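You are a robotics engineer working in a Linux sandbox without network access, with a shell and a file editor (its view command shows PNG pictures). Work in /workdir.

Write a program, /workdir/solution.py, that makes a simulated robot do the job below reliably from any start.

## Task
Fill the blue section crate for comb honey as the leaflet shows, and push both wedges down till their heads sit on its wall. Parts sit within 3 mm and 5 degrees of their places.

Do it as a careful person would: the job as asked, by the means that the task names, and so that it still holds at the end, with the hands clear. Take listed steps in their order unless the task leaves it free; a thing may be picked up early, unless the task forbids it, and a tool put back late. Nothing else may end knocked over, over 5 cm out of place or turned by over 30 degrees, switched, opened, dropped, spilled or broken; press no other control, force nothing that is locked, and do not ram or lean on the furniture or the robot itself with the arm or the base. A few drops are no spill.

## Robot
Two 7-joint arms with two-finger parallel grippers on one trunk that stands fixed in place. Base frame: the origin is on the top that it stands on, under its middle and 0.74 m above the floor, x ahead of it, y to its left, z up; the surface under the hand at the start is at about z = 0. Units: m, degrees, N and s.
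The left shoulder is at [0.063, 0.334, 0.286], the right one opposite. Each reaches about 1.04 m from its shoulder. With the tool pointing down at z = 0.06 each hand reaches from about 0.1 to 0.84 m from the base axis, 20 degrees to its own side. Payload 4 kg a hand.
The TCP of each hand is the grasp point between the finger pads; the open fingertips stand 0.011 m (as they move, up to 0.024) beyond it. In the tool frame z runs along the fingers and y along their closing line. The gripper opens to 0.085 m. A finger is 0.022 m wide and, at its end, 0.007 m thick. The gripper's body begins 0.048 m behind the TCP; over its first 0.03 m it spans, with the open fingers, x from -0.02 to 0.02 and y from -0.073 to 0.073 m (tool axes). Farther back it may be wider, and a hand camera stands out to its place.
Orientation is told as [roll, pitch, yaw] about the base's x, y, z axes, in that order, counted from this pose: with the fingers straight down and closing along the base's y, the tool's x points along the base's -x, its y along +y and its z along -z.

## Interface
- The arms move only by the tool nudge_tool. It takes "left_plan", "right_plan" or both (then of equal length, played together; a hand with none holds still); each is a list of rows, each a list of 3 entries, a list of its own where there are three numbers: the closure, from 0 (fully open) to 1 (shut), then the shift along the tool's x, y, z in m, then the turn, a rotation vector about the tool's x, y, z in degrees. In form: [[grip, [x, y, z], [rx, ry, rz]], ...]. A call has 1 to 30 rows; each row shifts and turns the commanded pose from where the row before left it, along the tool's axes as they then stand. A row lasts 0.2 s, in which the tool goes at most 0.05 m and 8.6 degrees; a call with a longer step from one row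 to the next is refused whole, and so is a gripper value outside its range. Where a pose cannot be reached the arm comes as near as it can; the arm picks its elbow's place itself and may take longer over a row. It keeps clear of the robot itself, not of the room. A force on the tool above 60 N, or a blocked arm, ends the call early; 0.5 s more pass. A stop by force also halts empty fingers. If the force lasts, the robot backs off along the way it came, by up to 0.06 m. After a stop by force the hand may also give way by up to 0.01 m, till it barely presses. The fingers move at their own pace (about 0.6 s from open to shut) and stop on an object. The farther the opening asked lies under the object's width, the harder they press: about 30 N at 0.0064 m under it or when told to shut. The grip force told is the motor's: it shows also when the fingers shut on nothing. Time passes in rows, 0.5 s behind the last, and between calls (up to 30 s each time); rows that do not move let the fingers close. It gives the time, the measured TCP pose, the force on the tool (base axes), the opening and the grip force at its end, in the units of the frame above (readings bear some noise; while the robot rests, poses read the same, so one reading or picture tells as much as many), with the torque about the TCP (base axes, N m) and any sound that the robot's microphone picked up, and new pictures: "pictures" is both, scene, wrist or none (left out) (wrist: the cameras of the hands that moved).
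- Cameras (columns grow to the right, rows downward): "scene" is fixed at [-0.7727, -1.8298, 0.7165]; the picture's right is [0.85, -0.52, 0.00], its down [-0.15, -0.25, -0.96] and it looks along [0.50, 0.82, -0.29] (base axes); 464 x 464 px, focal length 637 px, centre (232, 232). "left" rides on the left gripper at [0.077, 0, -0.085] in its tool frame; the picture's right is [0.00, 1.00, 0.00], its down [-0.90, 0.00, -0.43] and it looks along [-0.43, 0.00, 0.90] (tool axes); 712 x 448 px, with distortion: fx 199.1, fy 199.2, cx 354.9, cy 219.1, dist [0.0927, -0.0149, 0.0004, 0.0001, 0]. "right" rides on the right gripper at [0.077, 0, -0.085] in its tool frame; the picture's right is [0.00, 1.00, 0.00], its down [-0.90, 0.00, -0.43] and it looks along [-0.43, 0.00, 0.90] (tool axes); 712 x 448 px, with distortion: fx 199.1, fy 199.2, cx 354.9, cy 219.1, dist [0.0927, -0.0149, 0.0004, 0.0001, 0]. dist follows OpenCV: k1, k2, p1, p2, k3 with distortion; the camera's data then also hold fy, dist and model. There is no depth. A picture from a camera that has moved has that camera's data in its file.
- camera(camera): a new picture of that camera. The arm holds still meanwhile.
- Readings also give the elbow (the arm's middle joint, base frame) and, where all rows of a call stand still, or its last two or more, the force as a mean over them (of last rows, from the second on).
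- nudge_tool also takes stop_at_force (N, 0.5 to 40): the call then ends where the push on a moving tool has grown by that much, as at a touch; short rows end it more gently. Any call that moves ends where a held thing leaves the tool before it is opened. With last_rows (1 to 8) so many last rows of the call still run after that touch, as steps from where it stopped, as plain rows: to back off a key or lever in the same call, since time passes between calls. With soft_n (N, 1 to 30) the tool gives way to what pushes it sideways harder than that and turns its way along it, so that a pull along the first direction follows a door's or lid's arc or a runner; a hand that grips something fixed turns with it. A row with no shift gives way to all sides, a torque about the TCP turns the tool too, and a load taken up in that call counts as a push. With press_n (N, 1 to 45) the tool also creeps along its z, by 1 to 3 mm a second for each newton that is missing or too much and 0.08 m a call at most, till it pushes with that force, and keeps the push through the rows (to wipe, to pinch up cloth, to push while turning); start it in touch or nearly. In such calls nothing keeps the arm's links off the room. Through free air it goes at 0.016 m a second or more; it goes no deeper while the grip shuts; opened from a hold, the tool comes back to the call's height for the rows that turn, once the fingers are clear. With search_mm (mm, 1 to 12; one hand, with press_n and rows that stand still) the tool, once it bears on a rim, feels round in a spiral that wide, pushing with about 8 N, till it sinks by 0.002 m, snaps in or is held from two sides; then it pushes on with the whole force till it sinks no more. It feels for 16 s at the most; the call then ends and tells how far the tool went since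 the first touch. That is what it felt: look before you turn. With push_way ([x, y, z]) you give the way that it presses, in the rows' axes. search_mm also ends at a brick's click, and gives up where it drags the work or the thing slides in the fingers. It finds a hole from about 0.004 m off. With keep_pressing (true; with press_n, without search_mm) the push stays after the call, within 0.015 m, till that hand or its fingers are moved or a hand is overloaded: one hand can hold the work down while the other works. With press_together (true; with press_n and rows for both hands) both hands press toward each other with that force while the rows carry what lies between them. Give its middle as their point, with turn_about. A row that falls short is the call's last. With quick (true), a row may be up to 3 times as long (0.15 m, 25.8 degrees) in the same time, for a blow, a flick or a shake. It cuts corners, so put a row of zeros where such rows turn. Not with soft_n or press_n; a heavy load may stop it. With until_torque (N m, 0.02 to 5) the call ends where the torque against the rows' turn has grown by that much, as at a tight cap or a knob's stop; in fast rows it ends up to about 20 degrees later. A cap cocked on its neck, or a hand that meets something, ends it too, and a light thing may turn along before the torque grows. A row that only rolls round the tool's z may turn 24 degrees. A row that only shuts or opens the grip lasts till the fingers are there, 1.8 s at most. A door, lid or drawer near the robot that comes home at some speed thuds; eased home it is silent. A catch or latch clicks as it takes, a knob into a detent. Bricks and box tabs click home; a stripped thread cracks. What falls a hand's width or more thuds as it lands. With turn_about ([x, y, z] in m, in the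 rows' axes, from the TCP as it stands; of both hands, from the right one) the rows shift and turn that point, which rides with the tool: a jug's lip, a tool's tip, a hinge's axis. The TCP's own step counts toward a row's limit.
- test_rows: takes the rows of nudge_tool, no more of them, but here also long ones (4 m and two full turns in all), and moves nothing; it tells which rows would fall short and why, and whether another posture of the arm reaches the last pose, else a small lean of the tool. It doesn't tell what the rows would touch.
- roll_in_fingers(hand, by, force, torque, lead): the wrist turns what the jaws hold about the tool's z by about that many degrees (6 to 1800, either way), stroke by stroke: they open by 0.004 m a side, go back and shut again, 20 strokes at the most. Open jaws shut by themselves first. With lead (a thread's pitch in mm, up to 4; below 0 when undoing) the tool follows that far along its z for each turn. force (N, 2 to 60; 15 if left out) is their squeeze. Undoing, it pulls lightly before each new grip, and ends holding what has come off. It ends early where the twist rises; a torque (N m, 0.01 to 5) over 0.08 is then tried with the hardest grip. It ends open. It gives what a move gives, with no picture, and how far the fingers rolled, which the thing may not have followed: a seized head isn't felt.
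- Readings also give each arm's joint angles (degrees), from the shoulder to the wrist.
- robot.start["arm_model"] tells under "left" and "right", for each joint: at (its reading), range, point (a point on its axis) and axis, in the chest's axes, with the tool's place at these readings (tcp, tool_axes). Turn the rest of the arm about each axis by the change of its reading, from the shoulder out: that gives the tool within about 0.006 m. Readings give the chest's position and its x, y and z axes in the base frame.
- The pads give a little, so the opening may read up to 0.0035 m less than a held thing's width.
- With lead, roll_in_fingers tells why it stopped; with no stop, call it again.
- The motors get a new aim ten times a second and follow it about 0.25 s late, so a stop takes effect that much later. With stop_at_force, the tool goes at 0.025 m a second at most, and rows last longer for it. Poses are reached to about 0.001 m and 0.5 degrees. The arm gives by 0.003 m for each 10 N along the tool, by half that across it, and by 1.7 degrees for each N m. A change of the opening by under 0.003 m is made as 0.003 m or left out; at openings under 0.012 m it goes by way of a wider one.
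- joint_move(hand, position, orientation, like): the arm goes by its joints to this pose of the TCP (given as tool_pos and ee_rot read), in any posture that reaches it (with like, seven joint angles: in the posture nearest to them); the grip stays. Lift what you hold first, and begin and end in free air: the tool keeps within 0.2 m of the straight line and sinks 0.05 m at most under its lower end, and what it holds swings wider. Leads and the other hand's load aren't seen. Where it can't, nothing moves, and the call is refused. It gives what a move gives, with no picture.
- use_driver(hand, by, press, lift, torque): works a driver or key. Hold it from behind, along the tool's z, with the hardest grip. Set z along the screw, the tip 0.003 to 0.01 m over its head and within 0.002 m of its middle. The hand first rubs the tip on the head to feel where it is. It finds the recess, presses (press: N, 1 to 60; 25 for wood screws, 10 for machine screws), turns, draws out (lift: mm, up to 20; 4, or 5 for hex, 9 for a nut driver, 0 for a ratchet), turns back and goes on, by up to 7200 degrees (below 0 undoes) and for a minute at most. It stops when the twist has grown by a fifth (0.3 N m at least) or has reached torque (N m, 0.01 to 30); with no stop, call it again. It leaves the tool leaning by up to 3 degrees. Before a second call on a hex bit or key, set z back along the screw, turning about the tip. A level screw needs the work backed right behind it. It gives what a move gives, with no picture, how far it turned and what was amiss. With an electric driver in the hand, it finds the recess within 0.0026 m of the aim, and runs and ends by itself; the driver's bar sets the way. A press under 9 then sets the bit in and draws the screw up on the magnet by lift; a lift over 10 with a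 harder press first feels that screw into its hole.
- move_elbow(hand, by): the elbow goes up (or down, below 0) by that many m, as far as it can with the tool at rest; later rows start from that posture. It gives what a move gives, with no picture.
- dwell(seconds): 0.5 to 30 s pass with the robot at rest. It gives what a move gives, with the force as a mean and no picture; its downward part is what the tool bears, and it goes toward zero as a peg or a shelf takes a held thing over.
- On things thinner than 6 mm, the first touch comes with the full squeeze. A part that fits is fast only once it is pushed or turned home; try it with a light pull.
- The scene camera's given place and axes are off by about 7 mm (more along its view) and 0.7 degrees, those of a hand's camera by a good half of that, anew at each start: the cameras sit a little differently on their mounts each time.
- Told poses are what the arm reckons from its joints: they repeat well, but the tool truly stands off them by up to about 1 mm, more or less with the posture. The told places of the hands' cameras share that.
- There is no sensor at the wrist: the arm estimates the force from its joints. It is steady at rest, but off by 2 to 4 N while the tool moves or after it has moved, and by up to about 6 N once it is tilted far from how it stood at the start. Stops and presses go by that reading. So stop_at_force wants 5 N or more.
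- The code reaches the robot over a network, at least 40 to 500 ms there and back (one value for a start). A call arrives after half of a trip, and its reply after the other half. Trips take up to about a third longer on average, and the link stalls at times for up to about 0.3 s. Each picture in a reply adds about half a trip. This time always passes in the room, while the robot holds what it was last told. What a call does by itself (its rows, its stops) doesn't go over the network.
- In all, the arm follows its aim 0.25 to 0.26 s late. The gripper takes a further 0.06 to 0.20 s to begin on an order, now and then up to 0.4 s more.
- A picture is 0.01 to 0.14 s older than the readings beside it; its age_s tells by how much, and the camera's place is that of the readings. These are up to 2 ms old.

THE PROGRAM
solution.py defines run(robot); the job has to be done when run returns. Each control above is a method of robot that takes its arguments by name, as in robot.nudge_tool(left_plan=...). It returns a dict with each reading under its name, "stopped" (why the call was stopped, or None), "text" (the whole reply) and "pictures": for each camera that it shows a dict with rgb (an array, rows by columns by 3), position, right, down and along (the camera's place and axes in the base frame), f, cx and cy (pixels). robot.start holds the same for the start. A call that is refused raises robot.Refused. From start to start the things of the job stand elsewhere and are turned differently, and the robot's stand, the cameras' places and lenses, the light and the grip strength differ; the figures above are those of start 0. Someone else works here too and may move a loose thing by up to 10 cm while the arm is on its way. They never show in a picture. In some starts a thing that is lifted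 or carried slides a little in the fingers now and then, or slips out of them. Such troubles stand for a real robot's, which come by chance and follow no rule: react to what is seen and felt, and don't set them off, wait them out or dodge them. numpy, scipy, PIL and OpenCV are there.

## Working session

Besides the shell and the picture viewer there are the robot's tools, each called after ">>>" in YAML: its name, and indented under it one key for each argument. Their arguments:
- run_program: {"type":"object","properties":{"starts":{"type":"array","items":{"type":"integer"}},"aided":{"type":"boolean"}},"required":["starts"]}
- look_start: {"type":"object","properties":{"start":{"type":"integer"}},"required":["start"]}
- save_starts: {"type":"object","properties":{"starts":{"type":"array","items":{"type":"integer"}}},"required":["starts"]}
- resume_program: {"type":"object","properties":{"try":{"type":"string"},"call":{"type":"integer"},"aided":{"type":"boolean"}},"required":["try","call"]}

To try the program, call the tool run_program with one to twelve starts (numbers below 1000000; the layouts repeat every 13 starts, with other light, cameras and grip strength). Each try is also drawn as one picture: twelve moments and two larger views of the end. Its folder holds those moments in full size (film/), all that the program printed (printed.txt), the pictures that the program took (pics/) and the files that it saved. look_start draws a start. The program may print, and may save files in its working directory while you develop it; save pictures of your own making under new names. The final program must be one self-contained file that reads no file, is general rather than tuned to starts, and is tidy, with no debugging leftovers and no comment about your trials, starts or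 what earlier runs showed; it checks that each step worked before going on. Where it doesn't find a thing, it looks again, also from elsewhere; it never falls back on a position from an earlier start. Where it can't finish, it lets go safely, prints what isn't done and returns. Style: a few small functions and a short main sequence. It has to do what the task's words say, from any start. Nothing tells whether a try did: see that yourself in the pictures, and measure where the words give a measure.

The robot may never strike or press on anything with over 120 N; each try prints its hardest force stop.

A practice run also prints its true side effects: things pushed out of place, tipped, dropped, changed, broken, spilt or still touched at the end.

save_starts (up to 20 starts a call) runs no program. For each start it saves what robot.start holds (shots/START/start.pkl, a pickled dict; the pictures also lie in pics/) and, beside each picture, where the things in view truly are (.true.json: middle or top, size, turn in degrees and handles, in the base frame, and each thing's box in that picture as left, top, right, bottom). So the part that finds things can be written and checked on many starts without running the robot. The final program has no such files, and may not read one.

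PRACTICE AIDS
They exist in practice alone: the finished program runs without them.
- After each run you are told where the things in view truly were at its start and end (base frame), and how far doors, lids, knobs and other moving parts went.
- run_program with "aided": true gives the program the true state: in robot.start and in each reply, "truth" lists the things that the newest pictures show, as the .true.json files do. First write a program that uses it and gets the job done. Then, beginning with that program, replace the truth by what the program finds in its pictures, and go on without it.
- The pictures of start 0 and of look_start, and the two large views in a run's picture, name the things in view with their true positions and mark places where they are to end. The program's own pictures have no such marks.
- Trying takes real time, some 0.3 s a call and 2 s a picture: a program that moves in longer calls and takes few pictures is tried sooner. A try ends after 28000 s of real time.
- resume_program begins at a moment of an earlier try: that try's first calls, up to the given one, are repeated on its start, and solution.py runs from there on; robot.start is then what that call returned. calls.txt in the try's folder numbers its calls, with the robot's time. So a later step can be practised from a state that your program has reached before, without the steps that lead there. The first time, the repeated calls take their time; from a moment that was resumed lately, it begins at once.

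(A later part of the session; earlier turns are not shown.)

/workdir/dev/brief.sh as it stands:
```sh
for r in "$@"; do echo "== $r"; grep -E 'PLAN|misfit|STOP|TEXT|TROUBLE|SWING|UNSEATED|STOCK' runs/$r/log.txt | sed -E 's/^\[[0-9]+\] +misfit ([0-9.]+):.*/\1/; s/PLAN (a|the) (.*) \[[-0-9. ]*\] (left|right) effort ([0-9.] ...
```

>>> run_program:
  starts: [0,12,14,17,18,19,21,22,33,25,29,40]
  aided: true

```text
start 0: the program ran to its end; ended at 1665 s after 749 calls; force stops 0; side effects: none; picture: runs/016_start0/film.png
truly, at the start (base frame, m): section crate middle [0.216, -0.371, 0.038], turned 90.0 degrees; slotted separator middle [0.238, -0.698, 0.047], turned -80.0 degrees; honey section middle [0.01, -0.211, 0.054], turned -78.0 degrees; honey section middle [0.094, -0.151, 0.054], turned -90.0 degrees; honey section middle [0.192, -0.138, 0.054], turned -95.0 degrees; honey section middle [0.284, -0.156, 0.054], turned -74.0 degrees; follower board middle [0.287, -0.689, 0.078], turned -80.0 degrees; wedge middle [0.123, -0.543, 0.051], turned -93.0 degrees; wedge middle [0.118, -0.612, 0.051], turned -93.0 degrees; wedge rack middle [0.119, -0.577, 0.03], turned -93.0 degrees; board rack middle [0.263, -0.693, 0.021], turned -80.0 degrees; yellow fittings box lid flap middle [0.165, -1.015, 0.002], turned to 0.0 degrees (shut 90.0, open 0.0); yellow fittings box left lid wing middle [0.064, -1.102, 0.002], turned to 0.0 degrees (shut 90.0, open 0.0); yellow fittings box lid middle [0.165, -1.105, 0.002], turned to 0.0 degrees (shut 90.0, open 0.0)
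truly, at the end (base frame, m): section crate middle [0.216, -0.374, 0.038], turned 90.0 degrees; slotted separator middle [0.205, -0.374, 0.051], turned -90.0 degrees; honey section middle [0.18, -0.43, 0.059], turned 90.0 degrees; honey section middle [0.179, -0.32, 0.059], turned -90.0 degrees; honey section middle [0.231, -0.321, 0.059], turned -90.0 degrees; honey section middle [0.231, -0.429, 0.059], turned -90.0 degrees; follower board middle [0.26, -0.375, 0.073], turned -90.0 degrees; wedge middle [0.292, -0.525, 0.01], turned -53.0 degrees; wedge middle [0.118, -0.612, 0.051], turned -93.0 degrees; wedge rack middle [0.119, -0.577, 0.03], turned -93.0 degrees; cracked disc middle [0.065, 0.675, 0.009], turned -130.0 degrees; board rack middle [0.263, -0.693, 0.021], turned -80.0 degrees
truly, parts that move: yellow fittings box lid flap turns from 90 (shut) to 0 (open) degrees: 0 at the start, 0 to 0 on the way, 0 at the end; yellow fittings box left lid wing turns from 90 (shut) to 0 (open) degrees: 0 at the start, 0 to 0 on the way, 0 at the end; yellow fittings box lid turns from 90 (shut) to 0 (open) degrees: 0 at the start, 0 to 0 on the way, 0 at the end; yellow fittings box right lid wing turns from 90 (shut) to 0 (open) degrees: 0 at the start, 0 to 0 on the way, 0 at the end
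Trouble: the wedge slipped out
Trouble: can't find the wedge
Trouble: can't find the wedge
Trouble: can't find the wedge
Trouble: can't find the wedge
Trouble: can't find the wedge
Not in its place: a wedge, a wedge

start 12: the program ran to its end; ended at 1677 s after 647 calls; force stops 0; side effects: none; picture: runs/016_start12/film.png
truly, at the start (base frame, m): section crate middle [0.275, -0.481, 0.038], turned -177.0 degrees; slotted separator middle [0.199, -0.71, 0.047], turned -63.0 degrees; honey section middle [0.004, -0.205, 0.054], turned -132.0 degrees; honey section middle [0.032, -0.501, 0.054], turned -33.0 degrees; honey section middle [0.132, -0.161, 0.054], turned -102.0 degrees; honey section middle [0.238, -0.29, 0.054], turned -116.0 degrees; follower board middle [0.244, -0.687, 0.078], turned -63.0 degrees; wedge middle [0.053, -0.675, 0.051], turned -93.0 degrees; wedge middle [0.049, -0.745, 0.051], turned -93.0 degrees; section crate leaflet middle [0.514, -0.385, 0.133], turned -87.0 degrees; board rack middle [0.222, -0.698, 0.021], turned -63.0 degrees
truly, at the end (base frame, m): section crate middle [0.272, -0.478, 0.038], turned -178.0 degrees; slotted separator middle [0.273, -0.489, 0.051], turned 2.0 degrees; honey section middle [0.216, -0.466, 0.059], turned -178.0 degrees; honey section middle [0.327, -0.513, 0.059], turned 2.0 degrees; honey section middle [0.325, -0.462, 0.059], turned -178.0 degrees; honey section middle [0.417, -0.462, 0.054], turned -22.0 degrees; follower board middle [0.27, -0.435, 0.073], turned 2.0 degrees; wedge middle [0.205, -0.421, 0.064], turned -178.0 degrees; wedge middle [0.336, -0.417, 0.064], turned -179.0 degrees; wedge rack middle [0.049, -0.71, 0.03], turned -93.0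 degrees; cracked disc middle [0.065, 0.625, 0.009], turned -130.0 degrees; board rack middle [0.222, -0.698, 0.021], turned -63.0 degrees
truly, parts that move: yellow fittings box lid flap turns from 90 (shut) to 0 (open) degrees: 0 at the start, 0 to 0 on the way, 0 at the end; yellow fittings box right lid wing turns from 90 (shut) to 0 (open) degrees: 0 at the start, 0 to 0 on the way, 0 at the end; yellow fittings box lid turns from 90 (shut) to 0 (open) degrees: 0 at the start, 0 to 0 on the way, 0 at the end; yellow fittings box left lid wing turns from 90 (shut) to 0 (open) degrees: 0 at the start, 0 to 0 on the way, 0 at the end
Trouble: the section slipped out
Trouble: the crate isn't where it was
Not in its place: the separator, a section of the back row

start 14: the program ran to its end; ended at 1401 s after 473 calls; force stops 0; side effects: none; picture: runs/016_start14/film.png
truly, at the start (base frame, m): section crate middle [0.162, 0.058, 0.038], turned -90.0 degrees; slotted separator middle [0.18, -0.211, 0.047], turned -74.0 degrees; honey section middle [0.217, 0.392, 0.054], turned 63.0 degrees; honey section middle [0.04, 0.224, 0.054], turned -6.0 degrees; honey section middle [0.23, 0.269, 0.054], turned 8.0 degrees; honey section middle [-0.001, 0.095, 0.054], turned -6.0 degrees; follower board middle [0.229, -0.198, 0.078], turned -74.0 degrees; wedge middle [0.028, -0.147, 0.051], turned -112.0 degrees; wedge middle [0.002, -0.212, 0.051], turned -112.0 degrees; section crate leaflet middle [0.424, 0.104, 0.133], turned -85.0 degrees
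truly, at the end (base frame, m): section crate middle [0.162, 0.057, 0.038], turned -90.0 degrees; slotted separator middle [0.173, 0.057, 0.051], turned 90.0 degrees; honey section middle [0.147, 0.002, 0.059], turned -90.0 degrees; honey section middle [0.199, 0.112, 0.059], turned 90.0 degrees; honey section middle [0.148, 0.112, 0.059], turned 90.0 degrees; honey section middle [0.199, 0.002, 0.059], turned 90.0 degrees; follower board middle [0.118, 0.057, 0.073], turned -90.0 degrees; wedge middle [0.102, -0.008, 0.064], turned -90.0 degrees; wedge middle [0.103, 0.122, 0.064], turned -90.0 degrees; scrap tray middle [0.075, 0.655, 0.015], turned -90.0 degrees; yellow fittings box left lid wing middle [0.014, -0.652, 0.002], turned to 0.0 degrees (shut 90.0, open 0.0); yellow fittings box lid middle [0.115, -0.655, 0.002], turned to 0.0 degrees (shut 90.0, open 0.0); yellow fittings box lid flap middle [0.115, -0.565, 0.002], turned to 0.0 degrees (shut 90.0, open 0.0); yellow fittings box back wall middle [0.115, -0.751, 0.002], turned to -0.0 degrees (shut 90.0, open 0.0); yellow fittings box left back ear middle [0.004, -0.751, 0.002], turned to 0.0 degrees (shut 90.0, open 0.0); yellow fittings box right lid wing middle [0.215, -0.652, 0.002], turned to 0.0 degrees (shut 90.0, open 0.0)
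truly, parts that move: yellow fittings box right lid wing turns from 90 (shut) to 0 (open) degrees: 0 at the start, 0 to 0 on the way, 0 at the end; yellow fittings box left lid wing turns from 90 (shut) to 0 (open) degrees: 0 at the start, 0 to 0 on the way, 0 at the end; yellow fittings box lid turns from 90 (shut) to 0 (open) degrees: 0 at the start, 0 to 0 on the way, 0 at the end; yellow fittings box lid flap turns from 90 (shut) to 0 (open) degrees: 0 at the start, 0 to 0 on the way, 0 at the end; yellow fittings box back wall turns from 90 (shut) to 0 (open) degrees: -0 at the start, -0 to -0 on the way, -0 at the end; yellow fittings box left back ear turns from 90 (shut) to 0 (open) degrees: 0 at the start, 0 to 0 on the way, 0 at the end; yellow fittings box right back ear turns from 90 (shut) to 0 (open) degrees: 0 at the start, 0 to 0 on the way, 0 at the end; yellow fittings box left side turns from 90 (shut) to 0 (open) degrees: 0 at the start, 0 to 0 on the way, 0 at the end
The crate is filled and wedged.

start 17: the program ran to its end; ended at 1669 s after 784 calls; force stops 0; side effects: none; picture: runs/016_start17/film.png
truly, at the start (base frame, m): section crate middle [0.207, -0.338, 0.038], turned 93.0 degrees; slotted separator middle [0.18, -0.062, 0.047], turned 71.0 degrees; honey section middle [0.372, -0.55, 0.054], turned 75.0 degrees; honey section middle [0.362, -0.285, 0.054], turned -43.0 degrees; honey section middle [0.21, -0.562, 0.054], turned 3.0 degrees; honey section middle [0.067, -0.468, 0.054], turned 73.0 degrees; follower board middle [0.132, -0.046, 0.078], turned 71.0 degrees; wedge middle [0.319, -0.106, 0.051], turned 58.0 degrees; wedge middle [0.355, -0.046, 0.051], turned 58.0 degrees; wedge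 rack middle [0.339, -0.077, 0.03], turned 58.0 degrees
truly, at the end (base frame, m): section crate middle [0.213, -0.334, 0.038], turned 93.0 degrees; slotted separator middle [0.202, -0.333, 0.051], turned 92.0 degrees; honey section middle [0.231, -0.388, 0.059], turned 92.0 degrees; honey section middle [0.226, -0.279, 0.059], turned -87.0 degrees; honey section middle [0.173, -0.28, 0.059], turned 93.0 degrees; honey section middle [0.179, -0.39, 0.059], turned 93.0 degrees; follower board middle [0.258, -0.332, 0.073], turned 92.0 degrees; wedge middle [0.319, -0.106, 0.051], turned 58.0 degrees; wedge middle [0.319, -0.237, 0.01], turned 98.0 degrees; fittings box leaflet middle [-0.094, 0.55, 0.133], turned 90.0 degrees; yellow fittings box right side middle [0.124, 0.602, 0.002], turned to 0.0 degrees (shut 90.0, open 0.0); yellow fittings box right back ear middle [0.125, 0.501, 0.002], turned to 0.0 degrees (shut 90.0, open 0.0); yellow fittings box middle [0.235, 0.602, 0.002], turned 180.0 degrees; yellow fittings box front wall middle [0.235, 0.702, 0.002], turned to -0.0 degrees (shut 90.0, open 0.0); yellow fittings box inner wall middle [0.235, 0.757, 0.002], turned to 0.0 degrees (shut 90.0, open 0.0); yellow fittings box back wall middle [0.235, 0.501, 0.002], turned to -0.0 degrees (shut 90.0, open 0.0)
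truly, parts that move: yellow fittings box left back ear turns from 90 (shut) to 0 (open) degrees: 0 at the start, 0 to 0 on the way, 0 at the end; yellow fittings box left side turns from 90 (shut) to 0 (open) degrees: 0 at the start, 0 to 0 on the way, 0 at the end; yellow fittings box left lid wing turns from 90 (shut) to 0 (open) degrees: 0 at the start, 0 to 0 on the way, 0 at the end; yellow fittings box left front ear turns from 90 (shut) to 0 (open) degrees: -0 at the start, -0 to -0 on the way, -0 at the end; yellow fittings box back wall turns from 90 (shut) to 0 (open) degrees: -0 at the start, -0 to -0 on the way, -0 at the end; yellow fittings box right side turns from 90 (shut) to 0 (open) degrees: 0 at the start, 0 to 0 on the way, 0 at the end; yellow fittings box right back ear turns from 90 (shut) to 0 (open) degrees: 0 at the start, 0 to 0 on the way, 0 at the end; yellow fittings box front wall turns from 90 (shut) to 0 (open) degrees: -0 at the start, -0 to -0 on the way, -0 at the end
Trouble: the section doesn't go in
Trouble: the wedge slipped out
Trouble: can't find the wedge
Trouble: can't find the wedge
Trouble: can't find the wedge
Trouble: can't find the wedge
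Not in its place: a wedge, a wedge

start 18: the program ran to its end; ended at 1318 s after 539 calls; force stops 0; side effects: none; picture: runs/016_start18/film.png
truly, at the start (base frame, m): section crate middle [0.587, 0.178, 0.038], turned 44.0 degrees; slotted separator middle [0.628, 0.498, 0.047], turned 59.0 degrees; honey section middle [0.418, -0.05, 0.054], turned 71.0 degrees; honey section middle [0.351, 0.063, 0.054], turned -137.0 degrees; honey section middle [0.385, 0.25, 0.054], turned 70.0 degrees; honey section middle [0.508, 0.347, 0.054], turned 131.0 degrees; follower board middle [0.585, 0.523, 0.078], turned 59.0 degrees; wedge middle [0.635, 0.372, 0.051], turned 30.0 degrees; wedge middle [0.696, 0.408, 0.051], turned 30.0 degrees; section crate leaflet middle [0.332, 0.579, 0.133], turned 47.0 degrees; board rack middle [0.606, 0.51, 0.021], turned 59.0 degrees; wedge rack middle [0.667, 0.388, 0.03], turned 30.0 degrees
truly, at the end (base frame, m): section crate middle [0.587, 0.179, 0.038], turned 43.0 degrees; slotted separator middle [0.579, 0.187, 0.051], turned 43.0 degrees; honey section middle [0.637, 0.206, 0.059], turned 43.0 degrees; honey section middle [0.602, 0.243, 0.059], turned -137.0 degrees; honey section middle [0.522, 0.168, 0.059], turned 43.0 degrees; honey section middle [0.557, 0.131, 0.059], turned 43.0 degrees; follower board middle [0.616, 0.146, 0.073], turned 43.0 degrees; wedge middle [0.579, 0.091, 0.064], turned 43.0 degrees; wedge middle [0.674, 0.179, 0.064], turned 43.0 degrees; section crate leaflet middle [0.332, 0.579, 0.133], turned 47.0 degrees; cracked disc middle [-0.17, -0.573, 0.009], turned 5.0 degrees; board rack middle [0.606, 0.511, 0.021], turned 59.0 degrees
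truly, parts that move: yellow fittings box lid flap turns from 90 (shut) to 0 (open) degrees: 0 at the start, 0 to 0 on the way, 0 at the end; yellow fittings box lid turns from 90 (shut) to 0 (open) degrees: 0 at the start, 0 to 0 on the way, 0 at the end; yellow fittings box right lid wing turns from 90 (shut) to 0 (open) degrees: 0 at the start, 0 to 0 on the way, 0 at the end
Trouble: the separator doesn't go in
Not in its place: the separator

start 19: the program ran to its end; ended at 1027 s after 434 calls; force stops 0; side effects: none; picture: runs/016_start19/film.png
truly, at the start (base frame, m): section crate middle [0.267, 0.078, 0.038], turned 112.0 degrees; slotted separator middle [0.261, -0.186, 0.047], turned -104.0 degrees; honey section middle [0.087, 0.209, 0.054], turned 35.0 degrees; honey section middle [0.062, 0.108, 0.054], turned -170.0 degrees; honey section middle [0.191, 0.349, 0.054], turned -53.0 degrees; honey section middle [0.322, 0.332, 0.054], turned -155.0 degrees; follower board middle [0.31, -0.199, 0.078], turned -104.0 degrees; wedge middle [0.105, 0.013, 0.051], turned -96.0 degrees; wedge middle [0.099, -0.057, 0.051], turned -96.0 degrees; section crate leaflet middle [0.52, 0.054, 0.133], turned -89.0 degrees; board rack middle [0.285, -0.192, 0.021], turned -104.0 degrees; wedge rack middle [0.1, -0.022, 0.03], turned -96.0 degrees
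truly, at the end (base frame, m): section crate middle [0.27, 0.076, 0.038], turned 112.0 degrees; slotted separator middle [0.259, 0.072, 0.051], turned -68.0 degrees; honey section middle [0.256, 0.011, 0.059], turned -68.0 degrees; honey section middle [0.216, 0.112, 0.059], turned 112.0 degrees; honey section middle [0.262, 0.133, 0.059], turned -68.0 degrees; honey section middle [0.304, 0.031, 0.059], turned 112.0 degrees; follower board middle [0.31, 0.093, 0.073], turned -68.0 degrees; wedge middle [0.3, 0.16, 0.064], turned 112.0 degrees; wedge middle [0.349, 0.039, 0.064], turned 112.0 degrees; yellow fittings box left lid wing middle [0.065, -0.602, 0.002], turned to 0.0 degrees (shut 90.0, open 0.0); yellow fittings box left back ear middle [0.055, -0.701, 0.002], turned to 0.0 degrees (shut 90.0, open 0.0); scrap tray middle [0.125, 0.705, 0.015], turned -90.0 degrees; yellow fittings box lid middle [0.165, -0.605, 0.002], turned to 0.0 degrees (shut 90.0, open 0.0); yellow fittings box back wall middle [0.165, -0.701, 0.002], turned to -0.0 degrees (shut 90.0, open 0.0); yellow fittings box lid flap middle [0.165, -0.514, 0.002], turned to 0.0 degrees (shut 90.0, open 0.0); yellow fittings box left side middle [0.054, -0.802, 0.002], turned to 0.0 degrees (shut 90.0, open 0.0)
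truly, parts that move: yellow fittings box right lid wing turns from 90 (shut) to 0 (open) degrees: 0 at the start, 0 to 0 on the way, 0 at the end; yellow fittings box lid flap turns from 90 (shut) to 0 (open) degrees: 0 at the start, 0 to 0 on the way, 0 at the end; yellow fittings box right back ear turns from 90 (shut) to 0 (open) degrees: 0 at the start, 0 to 0 on the way, 0 at the end; yellow fittings box lid turns from 90 (shut) to 0 (open) degrees: 0 at the start, 0 to 0 on the way, 0 at the end; yellow fittings box left lid wing turns from 90 (shut) to 0 (open) degrees: 0 at the start, 0 to 0 on the way, 0 at the end; yellow fittings box left back ear turns from 90 (shut) to 0 (open) degrees: 0 at the start, 0 to 0 on the way, 0 at the end; yellow fittings box back wall turns from 90 (shut) to 0 (open) degrees: -0 at the start, -0 to -0 on the way, -0 at the end; yellow fittings box left side turns from 90 (shut) to 0 (open) degrees: 0 at the start, 0 to 0 on the way, 0 at the end
The crate is filled and wedged.

start 21: the program ran to its end; ended at 1012 s after 450 calls; force stops 0; side effects: none; picture: runs/016_start21/film.png
truly, at the start (base frame, m): section crate middle [0.167, 0.547, 0.038], turned 86.0 degrees; slotted separator middle [0.137, 0.801, 0.047], turned 90.0 degrees; honey section middle [0.326, 0.46, 0.054], turned -67.0 degrees; honey section middle [0.255, 0.283, 0.054], turned 81.0 degrees; honey section middle [0.009, 0.49, 0.054], turned 91.0 degrees; follower board middle [0.087, 0.801, 0.078], turned 90.0 degrees; wedge middle [0.339, 0.685, 0.051], turned 90.0 degrees; wedge middle [0.34, 0.755, 0.051], turned 90.0 degrees; board rack middle [0.112, 0.801, 0.021], turned 90.0 degrees; wedge rack middle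 [0.341, 0.72, 0.03], turned 90.0 degrees; scrap tray middle [0.225, -0.055, 0.015], turned 90.0 degrees
truly, at the end (base frame, m): section crate middle [0.166, 0.547, 0.038], turned 85.0 degrees; slotted separator middle [0.155, 0.548, 0.051], turned 85.0 degrees; honey section middle [0.186, 0.599, 0.059], turned -95.0 degrees; honey section middle [0.176, 0.491, 0.059], turned 85.0 degrees; honey section middle [0.134, 0.605, 0.059], turned -95.0 degrees; honey section middle [0.125, 0.497, 0.059], turned 85.0 degrees; follower board middle [0.21, 0.543, 0.073], turned 85.0 degrees; wedge middle [0.22, 0.477, 0.064], turned 85.0 degrees; wedge middle [0.231, 0.607, 0.064], turned 85.0 degrees; section crate leaflet middle [-0.159, 0.593, 0.133], turned 88.0 degrees; new disc middle [0.155, -0.525, 0.009], turned 160.0 degrees; board rack middle [0.112, 0.801, 0.021], turned 90.0 degrees; cracked disc middle [0.285, -0.525, 0.009], turned 50.0 degrees; wedge rack middle [0.341, 0.719, 0.03], turned 90.0 degrees
truly, parts that move: yellow fittings box lid flap turns from 90 (shut) to 0 (open) degrees: 0 at the start, 0 to 0 on the way, 0 at the end; yellow fittings box lid turns from 90 (shut) to 0 (open) degrees: 0 at the start, 0 to 0 on the way, 0 at the end
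The crate is filled and wedged.

start 22: the program ran to its end; ended at 983 s after 478 calls; force stops 0; side effects: none; picture: runs/016_start22/film.png
truly, at the start (base frame, m): section crate middle [0.248, -0.282, 0.038], turned -173.0 degrees; slotted separator middle [0.168, -0.041, 0.047], turned 87.0 degrees; honey section middle [0.363, -0.463, 0.054], turned 96.0 degrees; honey section middle [0.069, -0.461, 0.054], turned 45.0 degrees; honey section middle [0.269, -0.461, 0.054], turned 69.0 degrees; honey section middle [0.083, -0.575, 0.054], turned 160.0 degrees; follower board middle [0.118, -0.038, 0.078], turned 87.0 degrees; wedge middle [0.282, -0.138, 0.051], turned 100.0 degrees; wedge middle [0.27, -0.069, 0.051], turned 100.0 degrees; wedge rack middle [0.278, -0.104, 0.03], turned 100.0 degrees
truly, at the end (base frame, m): section crate middle [0.249, -0.28, 0.038], turned -174.0 degrees; slotted separator middle [0.25, -0.291, 0.051], turned 6.0 degrees; honey section middle [0.302, -0.26, 0.059], turned -174.0 degrees; honey section middle [0.193, -0.271, 0.059], turned -174.0 degrees; honey section middle [0.198, -0.322, 0.059], turned -174.0 degrees; honey section middle [0.307, -0.311, 0.059], turned -174.0 degrees; follower board middle [0.244, -0.237, 0.073], turned -174.0 degrees; wedge middle [0.179, -0.228, 0.064], turned -174.0 degrees; wedge middle [0.307, -0.214, 0.064], turned -174.0 degrees; fittings box leaflet middle [-0.094, 0.55, 0.133], turned 90.0 degrees; yellow fittings box middle [0.235, 0.602, 0.002], turned 180.0 degrees; section crate leaflet middle [-0.115, -0.384, 0.133], turned 85.0 degrees; yellow fittings box back wall middle [0.235, 0.501, 0.002], turned to -0.0 degrees (shut 90.0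, open 0.0); yellow fittings box right lid wing middle [0.135, 0.402, 0.002], turned to 0.0 degrees (shut 90.0, open 0.0); yellow fittings box lid middle [0.235, 0.405, 0.002], turned to 0.0 degrees (shut 90.0, open 0.0); yellow fittings box left side middle [0.346, 0.602, 0.002], turned to 0.0 degrees (shut 90.0, open 0.0)
truly, parts that move: yellow fittings box left back ear turns from 90 (shut) to 0 (open) degrees: 0 at the start, 0 to 0 on the way, 0 at the end; yellow fittings box left side turns from 90 (shut) to 0 (open) degrees: 0 at the start, 0 to 0 on the way, 0 at the end; yellow fittings box left lid wing turns from 90 (shut) to 0 (open) degrees: 0 at the start, 0 to 0 on the way, 0 at the end; yellow fittings box back wall turns from 90 (shut) to 0 (open) degrees: -0 at the start, -0 to -0 on the way, -0 at the end; yellow fittings box lid turns from 90 (shut) to 0 (open) degrees: 0 at the start, 0 to 0 on the way, 0 at the end; yellow fittings box right side turns from 90 (shut) to 0 (open) degrees: 0 at the start, 0 to 0 on the way, 0 at the end; yellow fittings box right lid wing turns from 90 (shut) to 0 (open) degrees: 0 at the start, 0 to 0 on the way, 0 at the end; yellow fittings box right front ear turns from 90 (shut) to 0 (open) degrees: -0 at the start, -0 to -0 on the way, -0 at the end
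Trouble: the follower slipped out
The crate is filled and wedged.

start 33: the program did not end by itself; ended at 399 s after 206 calls; force stops 0; side effects: sc section is still touched; picture: runs/016_start33/film.png
truly, at the start (base frame, m): section crate middle [0.451, 0.285, 0.038], turned -119.0 degrees; slotted separator middle [0.72, 0.464, 0.047], turned 55.0 degrees; honey section middle [0.137, 0.226, 0.054], turned -43.0 degrees; honey section middle [0.609, 0.194, 0.054], turned 104.0 degrees; honey section middle [0.366, -0.06, 0.054], turned 129.0 degrees; honey section middle [0.526, 0.08, 0.054], turned 124.0 degrees; follower board middle [0.679, 0.493, 0.078], turned 55.0 degrees; wedge middle [0.711, 0.287, 0.051], turned 66.0 degrees; wedge middle [0.739, 0.351, 0.051], turned 66.0 degrees; section crate leaflet middle [0.384, 0.588, 0.133], turned 43.0 degrees
truly, at the end (base frame, m): section crate middle [0.449, 0.285, 0.038], turned -119.0 degrees; slotted separator middle [0.459, 0.28, 0.051], turned 61.0 degrees; honey section middle [0.507, 0.315, 0.059], turned -119.0 degrees; honey section middle [0.455, 0.219, 0.059], turned 61.0 degrees; honey section middle [0.442, 0.348, 0.164], turned -119.0 degrees; honey section middle [0.526, 0.08, 0.054], turned 124.0 degrees; follower board middle [0.679, 0.493, 0.078], turned 55.0 degrees; wedge middle [0.711, 0.287, 0.051], turned 66.0 degrees; wedge middle [0.739, 0.351, 0.051], turned 66.0 degrees; section crate leaflet middle [0.384, 0.588, 0.133], turned 43.0 degrees; wedge rack middle [0.727, 0.318, 0.03], turned 66.0 degrees; board rack middle [0.7, 0.479, 0.021], turned 55.0 degrees
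truly, parts that move: yellow fittings box lid flap turns from 90 (shut) to 0 (open) degrees: 0 at the start, 0 to 0 on the way, 0 at the end

start 25: the program ran to its end; ended at 1095 s after 463 calls; force stops 0; side effects: none; picture: runs/016_start25/film.png
truly, at the start (base frame, m): section crate middle [0.275, -0.481, 0.038], turned -177.0 degrees; slotted separator middle [0.199, -0.71, 0.047], turned -63.0 degrees; honey section middle [0.004, -0.205, 0.054], turned -132.0 degrees; honey section middle [0.032, -0.501, 0.054], turned -33.0 degrees; honey section middle [0.132, -0.161, 0.054], turned -102.0 degrees; honey section middle [0.238, -0.29, 0.054], turned -116.0 degrees; follower board middle [0.244, -0.687, 0.078], turned -63.0 degrees; wedge middle [0.053, -0.675, 0.051], turned -93.0 degrees; wedge middle [0.049, -0.745, 0.051], turned -93.0 degrees; wedge rack middle [0.049, -0.71, 0.03], turned -93.0 degrees; board rack middle [0.222, -0.698, 0.021], turned -63.0 degrees; yellow fittings box lid flap middle [0.165, -1.065, 0.002], turned to 0.0 degrees (shut 90.0, open 0.0); yellow fittings box left lid wing middle [0.064, -1.152, 0.002], turned to 0.0 degrees (shut 90.0, open 0.0)
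truly, at the end (base frame, m): section crate middle [0.276, -0.479, 0.038], turned -177.0 degrees; slotted separator middle [0.277, -0.49, 0.051], turned 3.0 degrees; honey section middle [0.22, -0.467, 0.059], turned -177.0 degrees; honey section middle [0.222, -0.518, 0.059], turned 3.0 degrees; honey section middle [0.33, -0.462, 0.059], turned -177.0 degrees; honey section middle [0.332, -0.513, 0.059], turned -177.0 degrees; follower board middle [0.274, -0.435, 0.073], turned 3.0 degrees; wedge middle [0.208, -0.422, 0.064], turned -177.0 degrees; wedge middle [0.338, -0.416, 0.064], turned -177.0 degrees; wedge rack middle [0.049, -0.709, 0.03], turned -93.0 degrees; board rack middle [0.222, -0.698, 0.021], turned -63.0 degrees
truly, parts that move: yellow fittings box lid flap turns from 90 (shut) to 0 (open) degrees: 0 at the start, 0 to 0 on the way, 0 at the end; yellow fittings box left lid wing turns from 90 (shut) to 0 (open) degrees: 0 at the start, 0 to 0 on the way, 0 at the end; yellow fittings box right lid wing turns from 90 (shut) to 0 (open) degrees: 0 at the start, 0 to 0 on the way, 0 at the end; yellow fittings box lid turns from 90 (shut) to 0 (open) degrees: 0 at the start, 0 to 0 on the way, 0 at the end
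The crate is filled and wedged.

start 29: the program ran to its end; ended at 1238 s after 548 calls; force stops 0; side effects: none; picture: runs/016_start29/film.png
truly, at the start (base frame, m): section crate middle [0.201, -0.294, 0.038], turned 88.0 degrees; slotted separator middle [0.228, -0.003, 0.047], turned 81.0 degrees; honey section middle [0.108, -0.637, 0.054], turned -72.0 degrees; honey section middle [0.293, -0.519, 0.054], turned 173.0 degrees; honey section middle [0.373, -0.312, 0.054], turned 42.0 degrees; honey section middle [0.049, -0.482, 0.054], turned -82.0 degrees; follower board middle [0.178, 0.005, 0.078], turned 81.0 degrees; wedge middle [0.373, -0.078, 0.051], turned 91.0 degrees; wedge middle [0.372, -0.008, 0.051], turned 91.0 degrees; wedge rack middle [0.375, -0.043, 0.03], turned 91.0 degrees; board rack middle [0.203, 0.001, 0.021], turned 81.0 degrees
truly, at the end (base frame, m): section crate middle [0.211, -0.294, 0.038], turned 87.0 degrees; slotted separator middle [0.2, -0.294, 0.051], turned 87.0 degrees; honey section middle [0.223, -0.35, 0.059], turned -93.0 degrees; honey section middle [0.228, -0.241, 0.059], turned -93.0 degrees; honey section middle [0.177, -0.239, 0.059], turned 87.0 degrees; honey section middle [0.172, -0.348, 0.059], turned -93.0 degrees; follower board middle [0.255, -0.297, 0.073], turned 87.0 degrees; wedge middle [0.274, -0.233, 0.064], turned 87.0 degrees; wedge middle [0.267, -0.363, 0.064], turned 87.0 degrees; fittings box leaflet middle [-0.094, 0.55, 0.133], turned 90.0 degrees; yellow fittings box right side middle [0.124, 0.602, 0.002], turned to 0.0 degrees (shut 90.0, open 0.0); yellow fittings box right front ear middle [0.124, 0.704, 0.002], turned to -0.0 degrees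 (shut 90.0, open 0.0); yellow fittings box right back ear middle [0.125, 0.501, 0.002], turned to 0.0 degrees (shut 90.0, open 0.0); yellow fittings box middle [0.235, 0.602, 0.002], turned 180.0 degrees; yellow fittings box front wall middle [0.235, 0.702, 0.002], turned to -0.0 degrees (shut 90.0, open 0.0); yellow fittings box wall top middle [0.235, 0.73, 0.002], turned to -0.0 degrees (shut 90.0, open 0.0)
truly, parts that move: yellow fittings box left back ear turns from 90 (shut) to 0 (open) degrees: 0 at the start, 0 to 0 on the way, 0 at the end; yellow fittings box left side turns from 90 (shut) to 0 (open) degrees: 0 at the start, 0 to 0 on the way, 0 at the end; yellow fittings box left lid wing turns from 90 (shut) to 0 (open) degrees: 0 at the start, 0 to 0 on the way, 0 at the end; yellow fittings box back wall turns from 90 (shut) to 0 (open) degrees: -0 at the start, -0 to -0 on the way, -0 at the end; yellow fittings box left front ear turns from 90 (shut) to 0 (open) degrees: -0 at the start, -0 to -0 on the way, -0 at the end; yellow fittings box right side turns from 90 (shut) to 0 (open) degrees: 0 at the start, 0 to 0 on the way, 0 at the end; yellow fittings box right front ear turns from 90 (shut) to 0 (open) degrees: -0 at the start, -0 to -0 on the way, -0 at the end; yellow fittings box right back ear turns from 90 (shut) to 0 (open) degrees: 0 at the start, 0 to 0 on the way, 0 at the end
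Trouble: the section doesn't go in
The crate is filled and wedged.

start 40: the program ran to its end; ended at 1003 s after 456 calls; force stops 0; side effects: none; picture: runs/016_start40/film.png
truly, at the start (base frame, m): section crate middle [0.162, 0.058, 0.038], turned -90.0 degrees; slotted separator middle [0.18, -0.211, 0.047], turned -74.0 degrees; honey section middle [0.217, 0.392, 0.054], turned 63.0 degrees; honey section middle [0.04, 0.224, 0.054], turned -6.0 degrees; honey section middle [0.23, 0.269, 0.054], turned 8.0 degrees; honey section middle [-0.001, 0.095, 0.054], turned -6.0 degrees; follower board middle [0.229, -0.198, 0.078], turned -74.0 degrees; wedge middle [0.028, -0.147, 0.051], turned -112.0 degrees; wedge middle [0.002, -0.212, 0.051], turned -112.0 degrees; section crate leaflet middle [0.424, 0.104, 0.133], turned -85.0 degrees; board rack middle [0.205, -0.204, 0.021], turned -74.0 degrees
truly, at the end (base frame, m): section crate middle [0.161, 0.059, 0.038], turned -90.0 degrees; slotted separator middle [0.172, 0.058, 0.051], turned 90.0 degrees; honey section middle [0.146, 0.004, 0.059], turned -90.0 degrees; honey section middle [0.197, 0.114, 0.059], turned 90.0 degrees; honey section middle [0.146, 0.114, 0.059], turned 90.0 degrees; honey section middle [0.198, 0.004, 0.059], turned 90.0 degrees; follower board middle [0.117, 0.058, 0.073], turned -90.0 degrees; wedge middle [0.102, -0.006, 0.064], turned -90.0 degrees; wedge middle [0.101, 0.123, 0.064], turned -90.0 degrees; scrap tray middle [0.075, 0.655, 0.015], turned -90.0 degrees; yellow fittings box left lid wing middle [0.014, -0.652, 0.002], turned to 0.0 degrees (shut 90.0, open 0.0); yellow fittings box lid middle [0.115, -0.655, 0.002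], turned to 0.0 degrees (shut 90.0, open 0.0); yellow fittings box lid flap middle [0.115, -0.565, 0.002], turned to 0.0 degrees (shut 90.0, open 0.0); yellow fittings box back wall middle [0.115, -0.751, 0.002], turned to -0.0 degrees (shut 90.0, open 0.0); yellow fittings box left back ear middle [0.004, -0.751, 0.002], turned to 0.0 degrees (shut 90.0, open 0.0); yellow fittings box right lid wing middle [0.215, -0.652, 0.002], turned to 0.0 degrees (shut 90.0, open 0.0)
truly, parts that move: yellow fittings box left lid wing turns from 90 (shut) to 0 (open) degrees: 0 at the start, 0 to 0 on the way, 0 at the end; yellow fittings box lid turns from 90 (shut) to 0 (open) degrees: 0 at the start, 0 to 0 on the way, 0 at the end; yellow fittings box lid flap turns from 90 (shut) to 0 (open) degrees: 0 at the start, 0 to 0 on the way, 0 at the end; yellow fittings box back wall turns from 90 (shut) to 0 (open) degrees: -0 at the start, -0 to -0 on the way, -0 at the end; yellow fittings box left back ear turns from 90 (shut) to 0 (open) degrees: 0 at the start, 0 to 0 on the way, 0 at the end; yellow fittings box right lid wing turns from 90 (shut) to 0 (open) degrees: 0 at the start, 0 to 0 on the way, 0 at the end; yellow fittings box right back ear turns from 90 (shut) to 0 (open) degrees: 0 at the start, 0 to 0 on the way, 0 at the end; yellow fittings box left side turns from 90 (shut) to 0 (open) degrees: 0 at the start, 0 to 0 on the way, 0 at the end
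The crate is filled and wedged.
```

```bash
cd /workdir; cat runs/016_start33/printed.txt | tail -20; bash dev/brief.sh 016_start0 016_start12 016_start17 016_start18 016_start22 016_start29 016_start33
```

```text
== 016_start0
[0] STOCK 
[70] PLAN separator right 8.7 2.0 0.9 0.9 0.8 0.9 0.8 
[154] PLAN back row right 13.7 1.3 0.9 1.1 1.0 0.7 1.1 
[264] PLAN back row left 10.4 5.6 0.8 1.7 1.2 0.6 1.2 
[346] PLAN front row right 5.6 1.6 1.0 1.1 0.6 0.9 1.1 
[471] PLAN front row left 4.0 5.9 0.9 1.1 0.7 1.4 0.7 
[582] PLAN follower right 5.0 2.4 0.8 0.3 1.3 1.0 1.7 
[717] PLAN wedge right 9.2 [768] STOP(the held thing left th) [768] TEXT heard: thud [768] TEXT stopped (right hand): the held thing left the tool; the commanded pose is now the measured one [768] TROUBLE the wedge slipped out [770] STOCK [952] TROUBLE can't find the wedge [956] STOCK [1138] TROUBLE can't find the wedge [1142] STOCK [1314] TROUBLE can't find the wedge [1317] STOCK [1490] TROUBLE can't find the wedge [1493] STOCK [1662] TROUBLE can't find the wedge 
== 016_start12
[0] STOCK 
[80] PLAN separator right 2.7 1.4 1.1 1.0 21.3 2.0 0.8 2.0 1.6 1.6 3.0 1.6 
[203] PLAN back row right 5.5 1.0 1.1 6.3 1.3 3.3 1.7 1.4 
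[318] PLAN back row right 4.5 [364] STOP(the held thing left th) [364] TEXT stopped (right hand): the held thing left the tool; the commanded pose is now the measured one [364] TROUBLE the section slipped out [366] STOCK 
[439] PLAN back row right 2.7 7.5 0.9 [518] STOP(the force on the tool ) 27.4 5.0 0.9 13.1 12.8 3.0 0.8 0.9 2.2 1.3 1.6 
[667] PLAN front row right 11.5 3.0 0.9 1.6 1.1 1.2 0.9 
[850] PLAN front row right 7.2 5.8 1.1 1.4 [972] TROUBLE the crate isn't where it was [1017] STOCK 
[1098] PLAN front row right 9.9 [1124] SWING OFF right [ 131. 17. 73. 121. -9. 73. -154.] [ 2. -5. -0. 2. 4. -1. -4.] [1124] SWING OFF right [ 131. 17. 73. 121. -9. 73. -154.] [ 2. -5. -0. 2. 4. -1. -4.] 5.5 0.8 1.0 1.1 1.3 0.6 
[1255] PLAN follower right 2.5 3.9 1.1 2.5 1.6 2.4 1.9 2.3 
[1384] PLAN wedge right 5.7 4.5 0.6 0.7 0.8 
[1483] PLAN wedge right 1.3 1.1 1.9 1.5 0.8 [1634] STOP(the force on the tool ) [1653] STOP(the force on the tool ) [1677] UNSEATED separator 0.3 -3.6 -0.1 0.2 0.1 0.2 [1677] UNSEATED section -0.6 -3.0 -0.4 0.2 -0.0 -0.1 
== 016_start17
[0] STOCK 
[78] PLAN separator left 7.1 1.5 0.9 1.2 1.1 0.6 0.8 
[162] PLAN back row right 11.1 1.8 1.5 1.2 1.3 1.8 0.7 
[284] PLAN back row right 8.1 10.1 1.1 1.0 1.8 5.4 2.5 0.9 2.0 1.2 2.3 8.2 2.4 1.0 1.4 2.2 5.1 [485] TROUBLE the section doesn't go in [511] STOCK 
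[568] PLAN back row right 10.3 8.3 0.7 1.2 1.8 1.2 1.0 
[674] PLAN front row right 5.5 1.5 0.7 1.0 0.8 1.4 1.1 
[767] PLAN front row left 3.5 6.1 0.4 1.0 1.1 2.0 1.0 
[870] PLAN follower left 3.3 1.5 1.1 1.6 2.5 1.2 1.1 
[948] PLAN wedge right 2.7 [991] STOP(the held thing left th) [991] TEXT stopped (right hand): the held thing left the tool; the commanded pose is now the measured one [991] TROUBLE the wedge slipped out [993] STOCK [1165] TROUBLE can't find the wedge [1167] STOCK [1332] TROUBLE can't find the wedge [1335] STOCK [1497] TROUBLE can't find the wedge [1500] STOCK [1667] TROUBLE can't find the wedge 
== 016_start18
[0] STOCK 
[70] PLAN separator left 2.7 1.5 0.7 2.3 2.5 4.1 3.3 3.7 4.7 1.0 2.8 3.0 3.5 5.3 [178] TROUBLE the separator doesn't go in [202] STOCK 
[256] PLAN separator left 2.7 1.9 0.7 1.1 1.1 1.6 1.4 
[318] PLAN back row left 1.4 2.6 1.6 0.7 2.6 1.6 0.5 
[396] PLAN back row left 1.4 7.9 1.1 1.0 0.9 1.0 1.1 
[491] PLAN front row left 3.5 2.3 1.0 1.2 1.0 0.9 0.5 
[671] PLAN front row left 2.8 8.1 1.0 1.2 1.2 2.3 1.5 
[787] PLAN follower left 0.5 2.5 1.1 1.8 1.0 1.7 1.6 
[912] PLAN wedge left 0.3 1.0 0.5 0.9 1.8 
[1081] PLAN wedge left 0.3 1.9 0.9 1.1 1.1 [1318] UNSEATED separator -0.2 0.1 7.6 0.1 -0.0 -0.1 
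== 016_start22
[0] STOCK 
[78] PLAN separator left 3.2 2.4 1.5 0.8 0.7 1.6 0.9 
[165] PLAN back row right 6.5 2.5 0.7 3.1 0.9 1.8 1.8 0.9 
[259] PLAN back row right 3.9 6.3 6.4 1.0 1.4 0.9 0.6 1.1 
[351] PLAN front row right 17.1 0.9 1.5 1.0 1.3 1.1 1.5 
[451] PLAN front row right 3.5 8.1 1.1 1.1 1.2 1.7 0.8 
[539] PLAN follower left 2.1 [568] STOP(the held thing left th) [568] TEXT stopped in row 10 (left hand): the held thing left the tool; the commanded pose is now the measured one [568] TROUBLE the follower slipped out [570] STOCK 
[639] PLAN follower left 2.2 1.9 1.0 1.7 1.7 1.9 1.2 
[722] PLAN wedge left 3.4 1.3 1.6 1.8 0.8 
[838] PLAN wedge left 0.7 0.7 1.0 1.3 2.5 
== 016_start29
[0] STOCK 
[77] PLAN separator left 5.0 0.8 1.0 1.1 0.4 2.0 0.6 
[150] PLAN back row right 15.8 1.6 1.3 1.1 1.5 13.4 2.0 1.0 0.7 2.1 9.5 1.9 1.4 1.0 1.8 5.5 [291] TROUBLE the section doesn't go in [315] STOCK 
[371] PLAN back row right 17.0 2.3 0.8 1.2 1.3 1.2 1.7 
[488] PLAN back row right 6.3 6.6 1.3 1.5 2.6 1.3 1.0 
[637] PLAN front row right 7.7 2.1 1.2 1.0 1.2 1.5 0.7 
[758] PLAN front row right 5.4 7.9 1.4 0.7 1.0 0.9 1.5 
[875] PLAN follower left 1.6 1.7 1.8 0.7 1.2 0.8 0.9 
[984] PLAN wedge right 3.0 2.3 1.2 1.8 0.6 
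[1073] PLAN wedge left 0.2 2.8 0.9 1.2 1.3 
== 016_start33
[0] STOCK 
[115] PLAN separator left 2.9 25.3 0.8 1.0 1.1 1.7 0.6 
[192] PLAN back row right 5.9 1.5 0.8 0.6 1.4 1.1 0.7 
[271] PLAN back row left 0.7 6.9 1.1 7.1 0.8 1.1 1.3 1.0 
[352] PLAN front row left 2.8 
```

```bash
cd /workdir; ls runs/016_start33 | grep -v '^v'; tail -5 runs/016_start33/calls.txt; tail -12 runs/016_start33/log.txt | cut -c1-220; grep -n -B8 -A3 'STOP' runs/016_start0/log.txt | cut -c1-200; grep -n -B8 -A3 'STOP' runs/016_start17/log.txt | cut -c1-200
```

```text
calls.txt
film
film.png
log.txt
pics
printed.txt
solution.py
202 389.1 s joint_move
203 392.8 s joint_move
204 394.2 s joint_move
205 394.9 s nudge_tool
206 399.0 s joint_move
[365]   grip 59.0 -> 59.7 0.1N
[371]   travel left [52. 29.  0. 84. -0. 66.  0.] off [-0.  0. -0. -0.  0. -0.  0.]
[372]   v66 sec 0.82 moved -0.2 -0.5 0.8 0.0 0.0 0.2
[372]   v66 sec 0.82 moved -0.2 -0.5 0.8 0.0 0.0 0.2
[377]   feel True off -0.7 0.3 -0.3 -0.3 -0.0 -0.0 F [0.2 2.  0.7]
[378]   v67 sec 0.77 moved 1.2 -0.1 -0.5 -0.0 -0.1 -0.0
[378]   v67 sec 0.77 moved 1.2 -0.1 -0.5 -0.0 -0.1 -0.0
[381]   feel True off 0.3 0.5 -1.0 0.1 0.0 -0.1 F [0.3 0.3 0.4]
[383]   grip 40.0 -> 47.5 25.6N
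[386]   feel True off -0.3 0.0 0.2 -0.0 0.0 -0.0 F [ 0.3  0.  -0.5]
[394]   travel left [ -7.  10.   0. 112.  -6.  53. -51.] off [ 0.  0.  1. -0. -0.  0.  1.]
[395]   grip 85.0 -> 85.1 0.0N
403-[745]   v108 wed 0.76 moved -0.7 0.1 0.1 -0.0 -0.0 2.6
404-[745]   v108 wed 0.77 moved -0.7 0.2 0.1 -0.0 -0.0 2.5
405-[750]   feel True off 0.6 0.4 -0.2 0.3 -0.2 0.3 F [-0.3  1.2  0.7]
406-[752]   v109 wed 0.77 moved -1.0 0.5 -0.2 0.0 -0.0 -0.7
407-[752]   v109 wed 0.77 moved -1.0 0.5 -0.2 0.0 -0.0 -0.7
408-[755]   feel True off -0.4 0.3 1.3 -0.2 0.1 -0.3 F [ 0.7  0.6 -0.7]
409-[756]   grip 12.0 -> 20.0 29.9N
410-[760]   feel True off -0.1 0.1 -0.9 0.0 -0.0 0.0 F [-0.8  1.3 -1.3]
411:[768]   STOP right stopped (right hand): the held thing left the tool; the commanded pose is now the measured one tool [ 0.256 -0.55   0.219] F [ 0.3  0.3 -0.7] w 0.012
412-[768]   TEXT heard: thud
413-[768]   TEXT stopped (right hand): the held thing left the tool; the commanded pose is now the measured one
414-[768] TROUBLE the wedge slipped out
768-[972]   v151 wed 0.78 moved 0.2 0.2 -0.3 0.0 0.0 -0.1
769-[972]   v151 wed 0.78 moved 0.2 0.2 -0.3 0.0 0.0 -0.0
770-[976]   feel True off 0.2 0.1 0.3 0.3 -0.1 0.2 F [ 0.3 -0.9 -0.2]
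771-[978]   v152 wed 0.79 moved -0.1 0.6 -0.8 0.0 0.0 -0.6
772-[978]   v152 wed 0.79 moved -0.1 0.6 -0.8 0.0 0.0 -0.6
773-[980]   feel True off 0.1 -0.2 0.5 -0.2 0.1 -0.3 F [-1.  -0.3 -0.4]
774-[982]   grip 16.0 -> 24.0 34.8N
775-[985]   feel True off -0.8 0.0 0.3 0.1 0.0 -0.0 F [-0.6  0.   0.3]
776:[991]   STOP right stopped (right hand): the held thing left the tool; the commanded pose is now the measured one tool [ 0.338 -0.259  0.214] F [-0.7 -0.4 -0.2] w 0.0155
777-[991]   TEXT stopped (right hand): the held thing left the tool; the commanded pose is now the measured one
778-[991] TROUBLE the wedge slipped out
779-[992]   feel True off 0.4 -0.3 0.2 0.0 0.0 -0.1 F [ 0.9  1.6 -0.9]
```

```bash
cd /workdir; grep -n -B8 -A1 'STOP' runs/016_start22/log.txt | cut -c1-200; grep -n -B8 -A1 'STOP.*held' runs/016_start12/log.txt | cut -c1-200; grep stock runs/016_start22/log.txt runs/016_start12/log.txt | cut -c1-700
```

```text
337-[555]   travel left [ 81.  12.  -0. 103.  -0.  65.  12.] off [ 0. -0.  1.  0. -0. -0.  0.]
338-[556]   v96 fol 0.79 moved -0.2 0.2 -0.1 -0.0 -0.1 -0.0
339-[556]   v96 fol 0.79 moved -0.2 0.2 -0.1 -0.0 -0.1 -0.0
340-[561]   feel True off -0.4 -0.6 0.1 0.2 -0.2 -0.1 F [-0.2 -0.5 -1. ]
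341-[562]   v97 fol 0.79 moved 0.0 -0.3 0.1 0.0 0.0 0.1
342-[562]   v97 fol 0.79 moved 0.1 -0.3 0.1 0.0 0.0 0.1
343-[565]   feel True off -0.4 0.0 0.3 -0.2 -0.1 -0.0 F [-1.3  0.1 -0.4]
344-[566]   grip 2.0 -> 9.9 28.8N
345:[568]   STOP left stopped in row 10 (left hand): the held thing left the tool; the commanded pose is now the measured one tool [ 0.118 -0.039  0.186] F [-1.1  0.2 -1. ] w 0.0012
346-[568]   TEXT stopped in row 10 (left hand): the held thing left the tool; the commanded pose is now the measured one
278-[347]   v56 sec 0.79 moved 0.2 -0.1 -0.5 -0.0 0.0 0.0
279-[347]   v56 sec 0.79 moved 0.2 -0.1 -0.5 0.0 0.0 0.0
280-[352]   feel True off -0.2 -0.3 -0.8 -0.1 -0.0 -0.2 F [-0.9  1.8 -0.2]
281-[353]   v57 sec 0.82 moved -0.1 -0.5 -0.5 0.0 0.0 0.0
282-[353]   v57 sec 0.82 moved -0.1 -0.5 -0.5 0.0 0.0 0.1
283-[355]   feel True off 0.5 0.4 0.1 -0.1 -0.0 -0.2 F [-0.6  1.1  0.9]
284-[357]   grip 40.0 -> 47.6 31.2N
285-[360]   feel True off -0.3 0.2 0.9 -0.0 0.5 0.1 F [-3.2  0.5 -0.1]
286:[364]   STOP right stopped (right hand): the held thing left the tool; the commanded pose is now the measured one tool [ 0.335 -0.442  0.235] F [-1.8  1.   0. ] w 0.04
287-[364]   TEXT stopped (right hand): the held thing left the tool; the commanded pose is now the measured one
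runs/016_start22/log.txt:[78]   stock: crate [ 0.248 -0.282  0.   ] -173 | section [ 0.269 -0.461 -0.   ] 69 | section [ 0.082 -0.575 -0.   ] 160 | section [ 0.069 -0.461 -0.001] 44 | section [ 0.364 -0.463 -0.   ] 96 | separator [ 0.168 -0.041  0.011] 87 | follower [ 0.118 -0.038  0.01 ] 87 | wedge rack [ 0.278 -0.104  0.   ] 100 | wedge [ 0.281 -0.139  0.01 ] 100 | wedge [ 0.27 -0.07  0.01] 100
runs/016_start22/log.txt:[639]   stock: crate [ 0.249 -0.28   0.   ] -174 | wedge rack [ 0.278 -0.104  0.   ] 100 | wedge [ 0.281 -0.139  0.01 ] 100 | wedge [ 0.27 -0.07  0.01] 102 | follower [ 0.118 -0.038  0.01 ] 87
runs/016_start12/log.txt:[80]   stock: crate [ 0.275 -0.48   0.002] -177 | section [ 0.237 -0.289  0.002] 64 | section [ 0.032 -0.5    0.002] 147 | section [ 0.131 -0.161  0.002] 78 | section [ 0.004 -0.204  0.002] 48 | separator [ 0.201 -0.709  0.011] 117 | follower [ 0.245 -0.686  0.011] 117 | wedge rack [ 0.05  -0.71   0.001] 87 | wedge [ 0.05  -0.745  0.011] -93 | wedge [ 0.053 -0.675  0.011] -92
runs/016_start12/log.txt:[439]   stock: crate [ 0.273 -0.48   0.001] -178 | section [ 0.131 -0.161  0.001] 78 | section [ 0.004 -0.205  0.002] 49 | follower [ 0.245 -0.686  0.011] 117 | wedge rack [ 0.05  -0.71   0.001] 87 | wedge [ 0.05  -0.745  0.011] -93 | wedge [ 0.053 -0.675  0.011] -92 | section [ 0.219 -0.519  0.005] 2
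runs/016_start12/log.txt:[1098]   stock: crate [ 0.271 -0.478  0.001] -178 | follower [ 0.245 -0.688  0.01 ] 117 | wedge rack [ 0.049 -0.71   0.001] 87 | wedge [ 0.05  -0.745  0.01 ] -93 | wedge [ 0.054 -0.675  0.011] -91 | section [ 0.131 -0.159  0.001] 78
```

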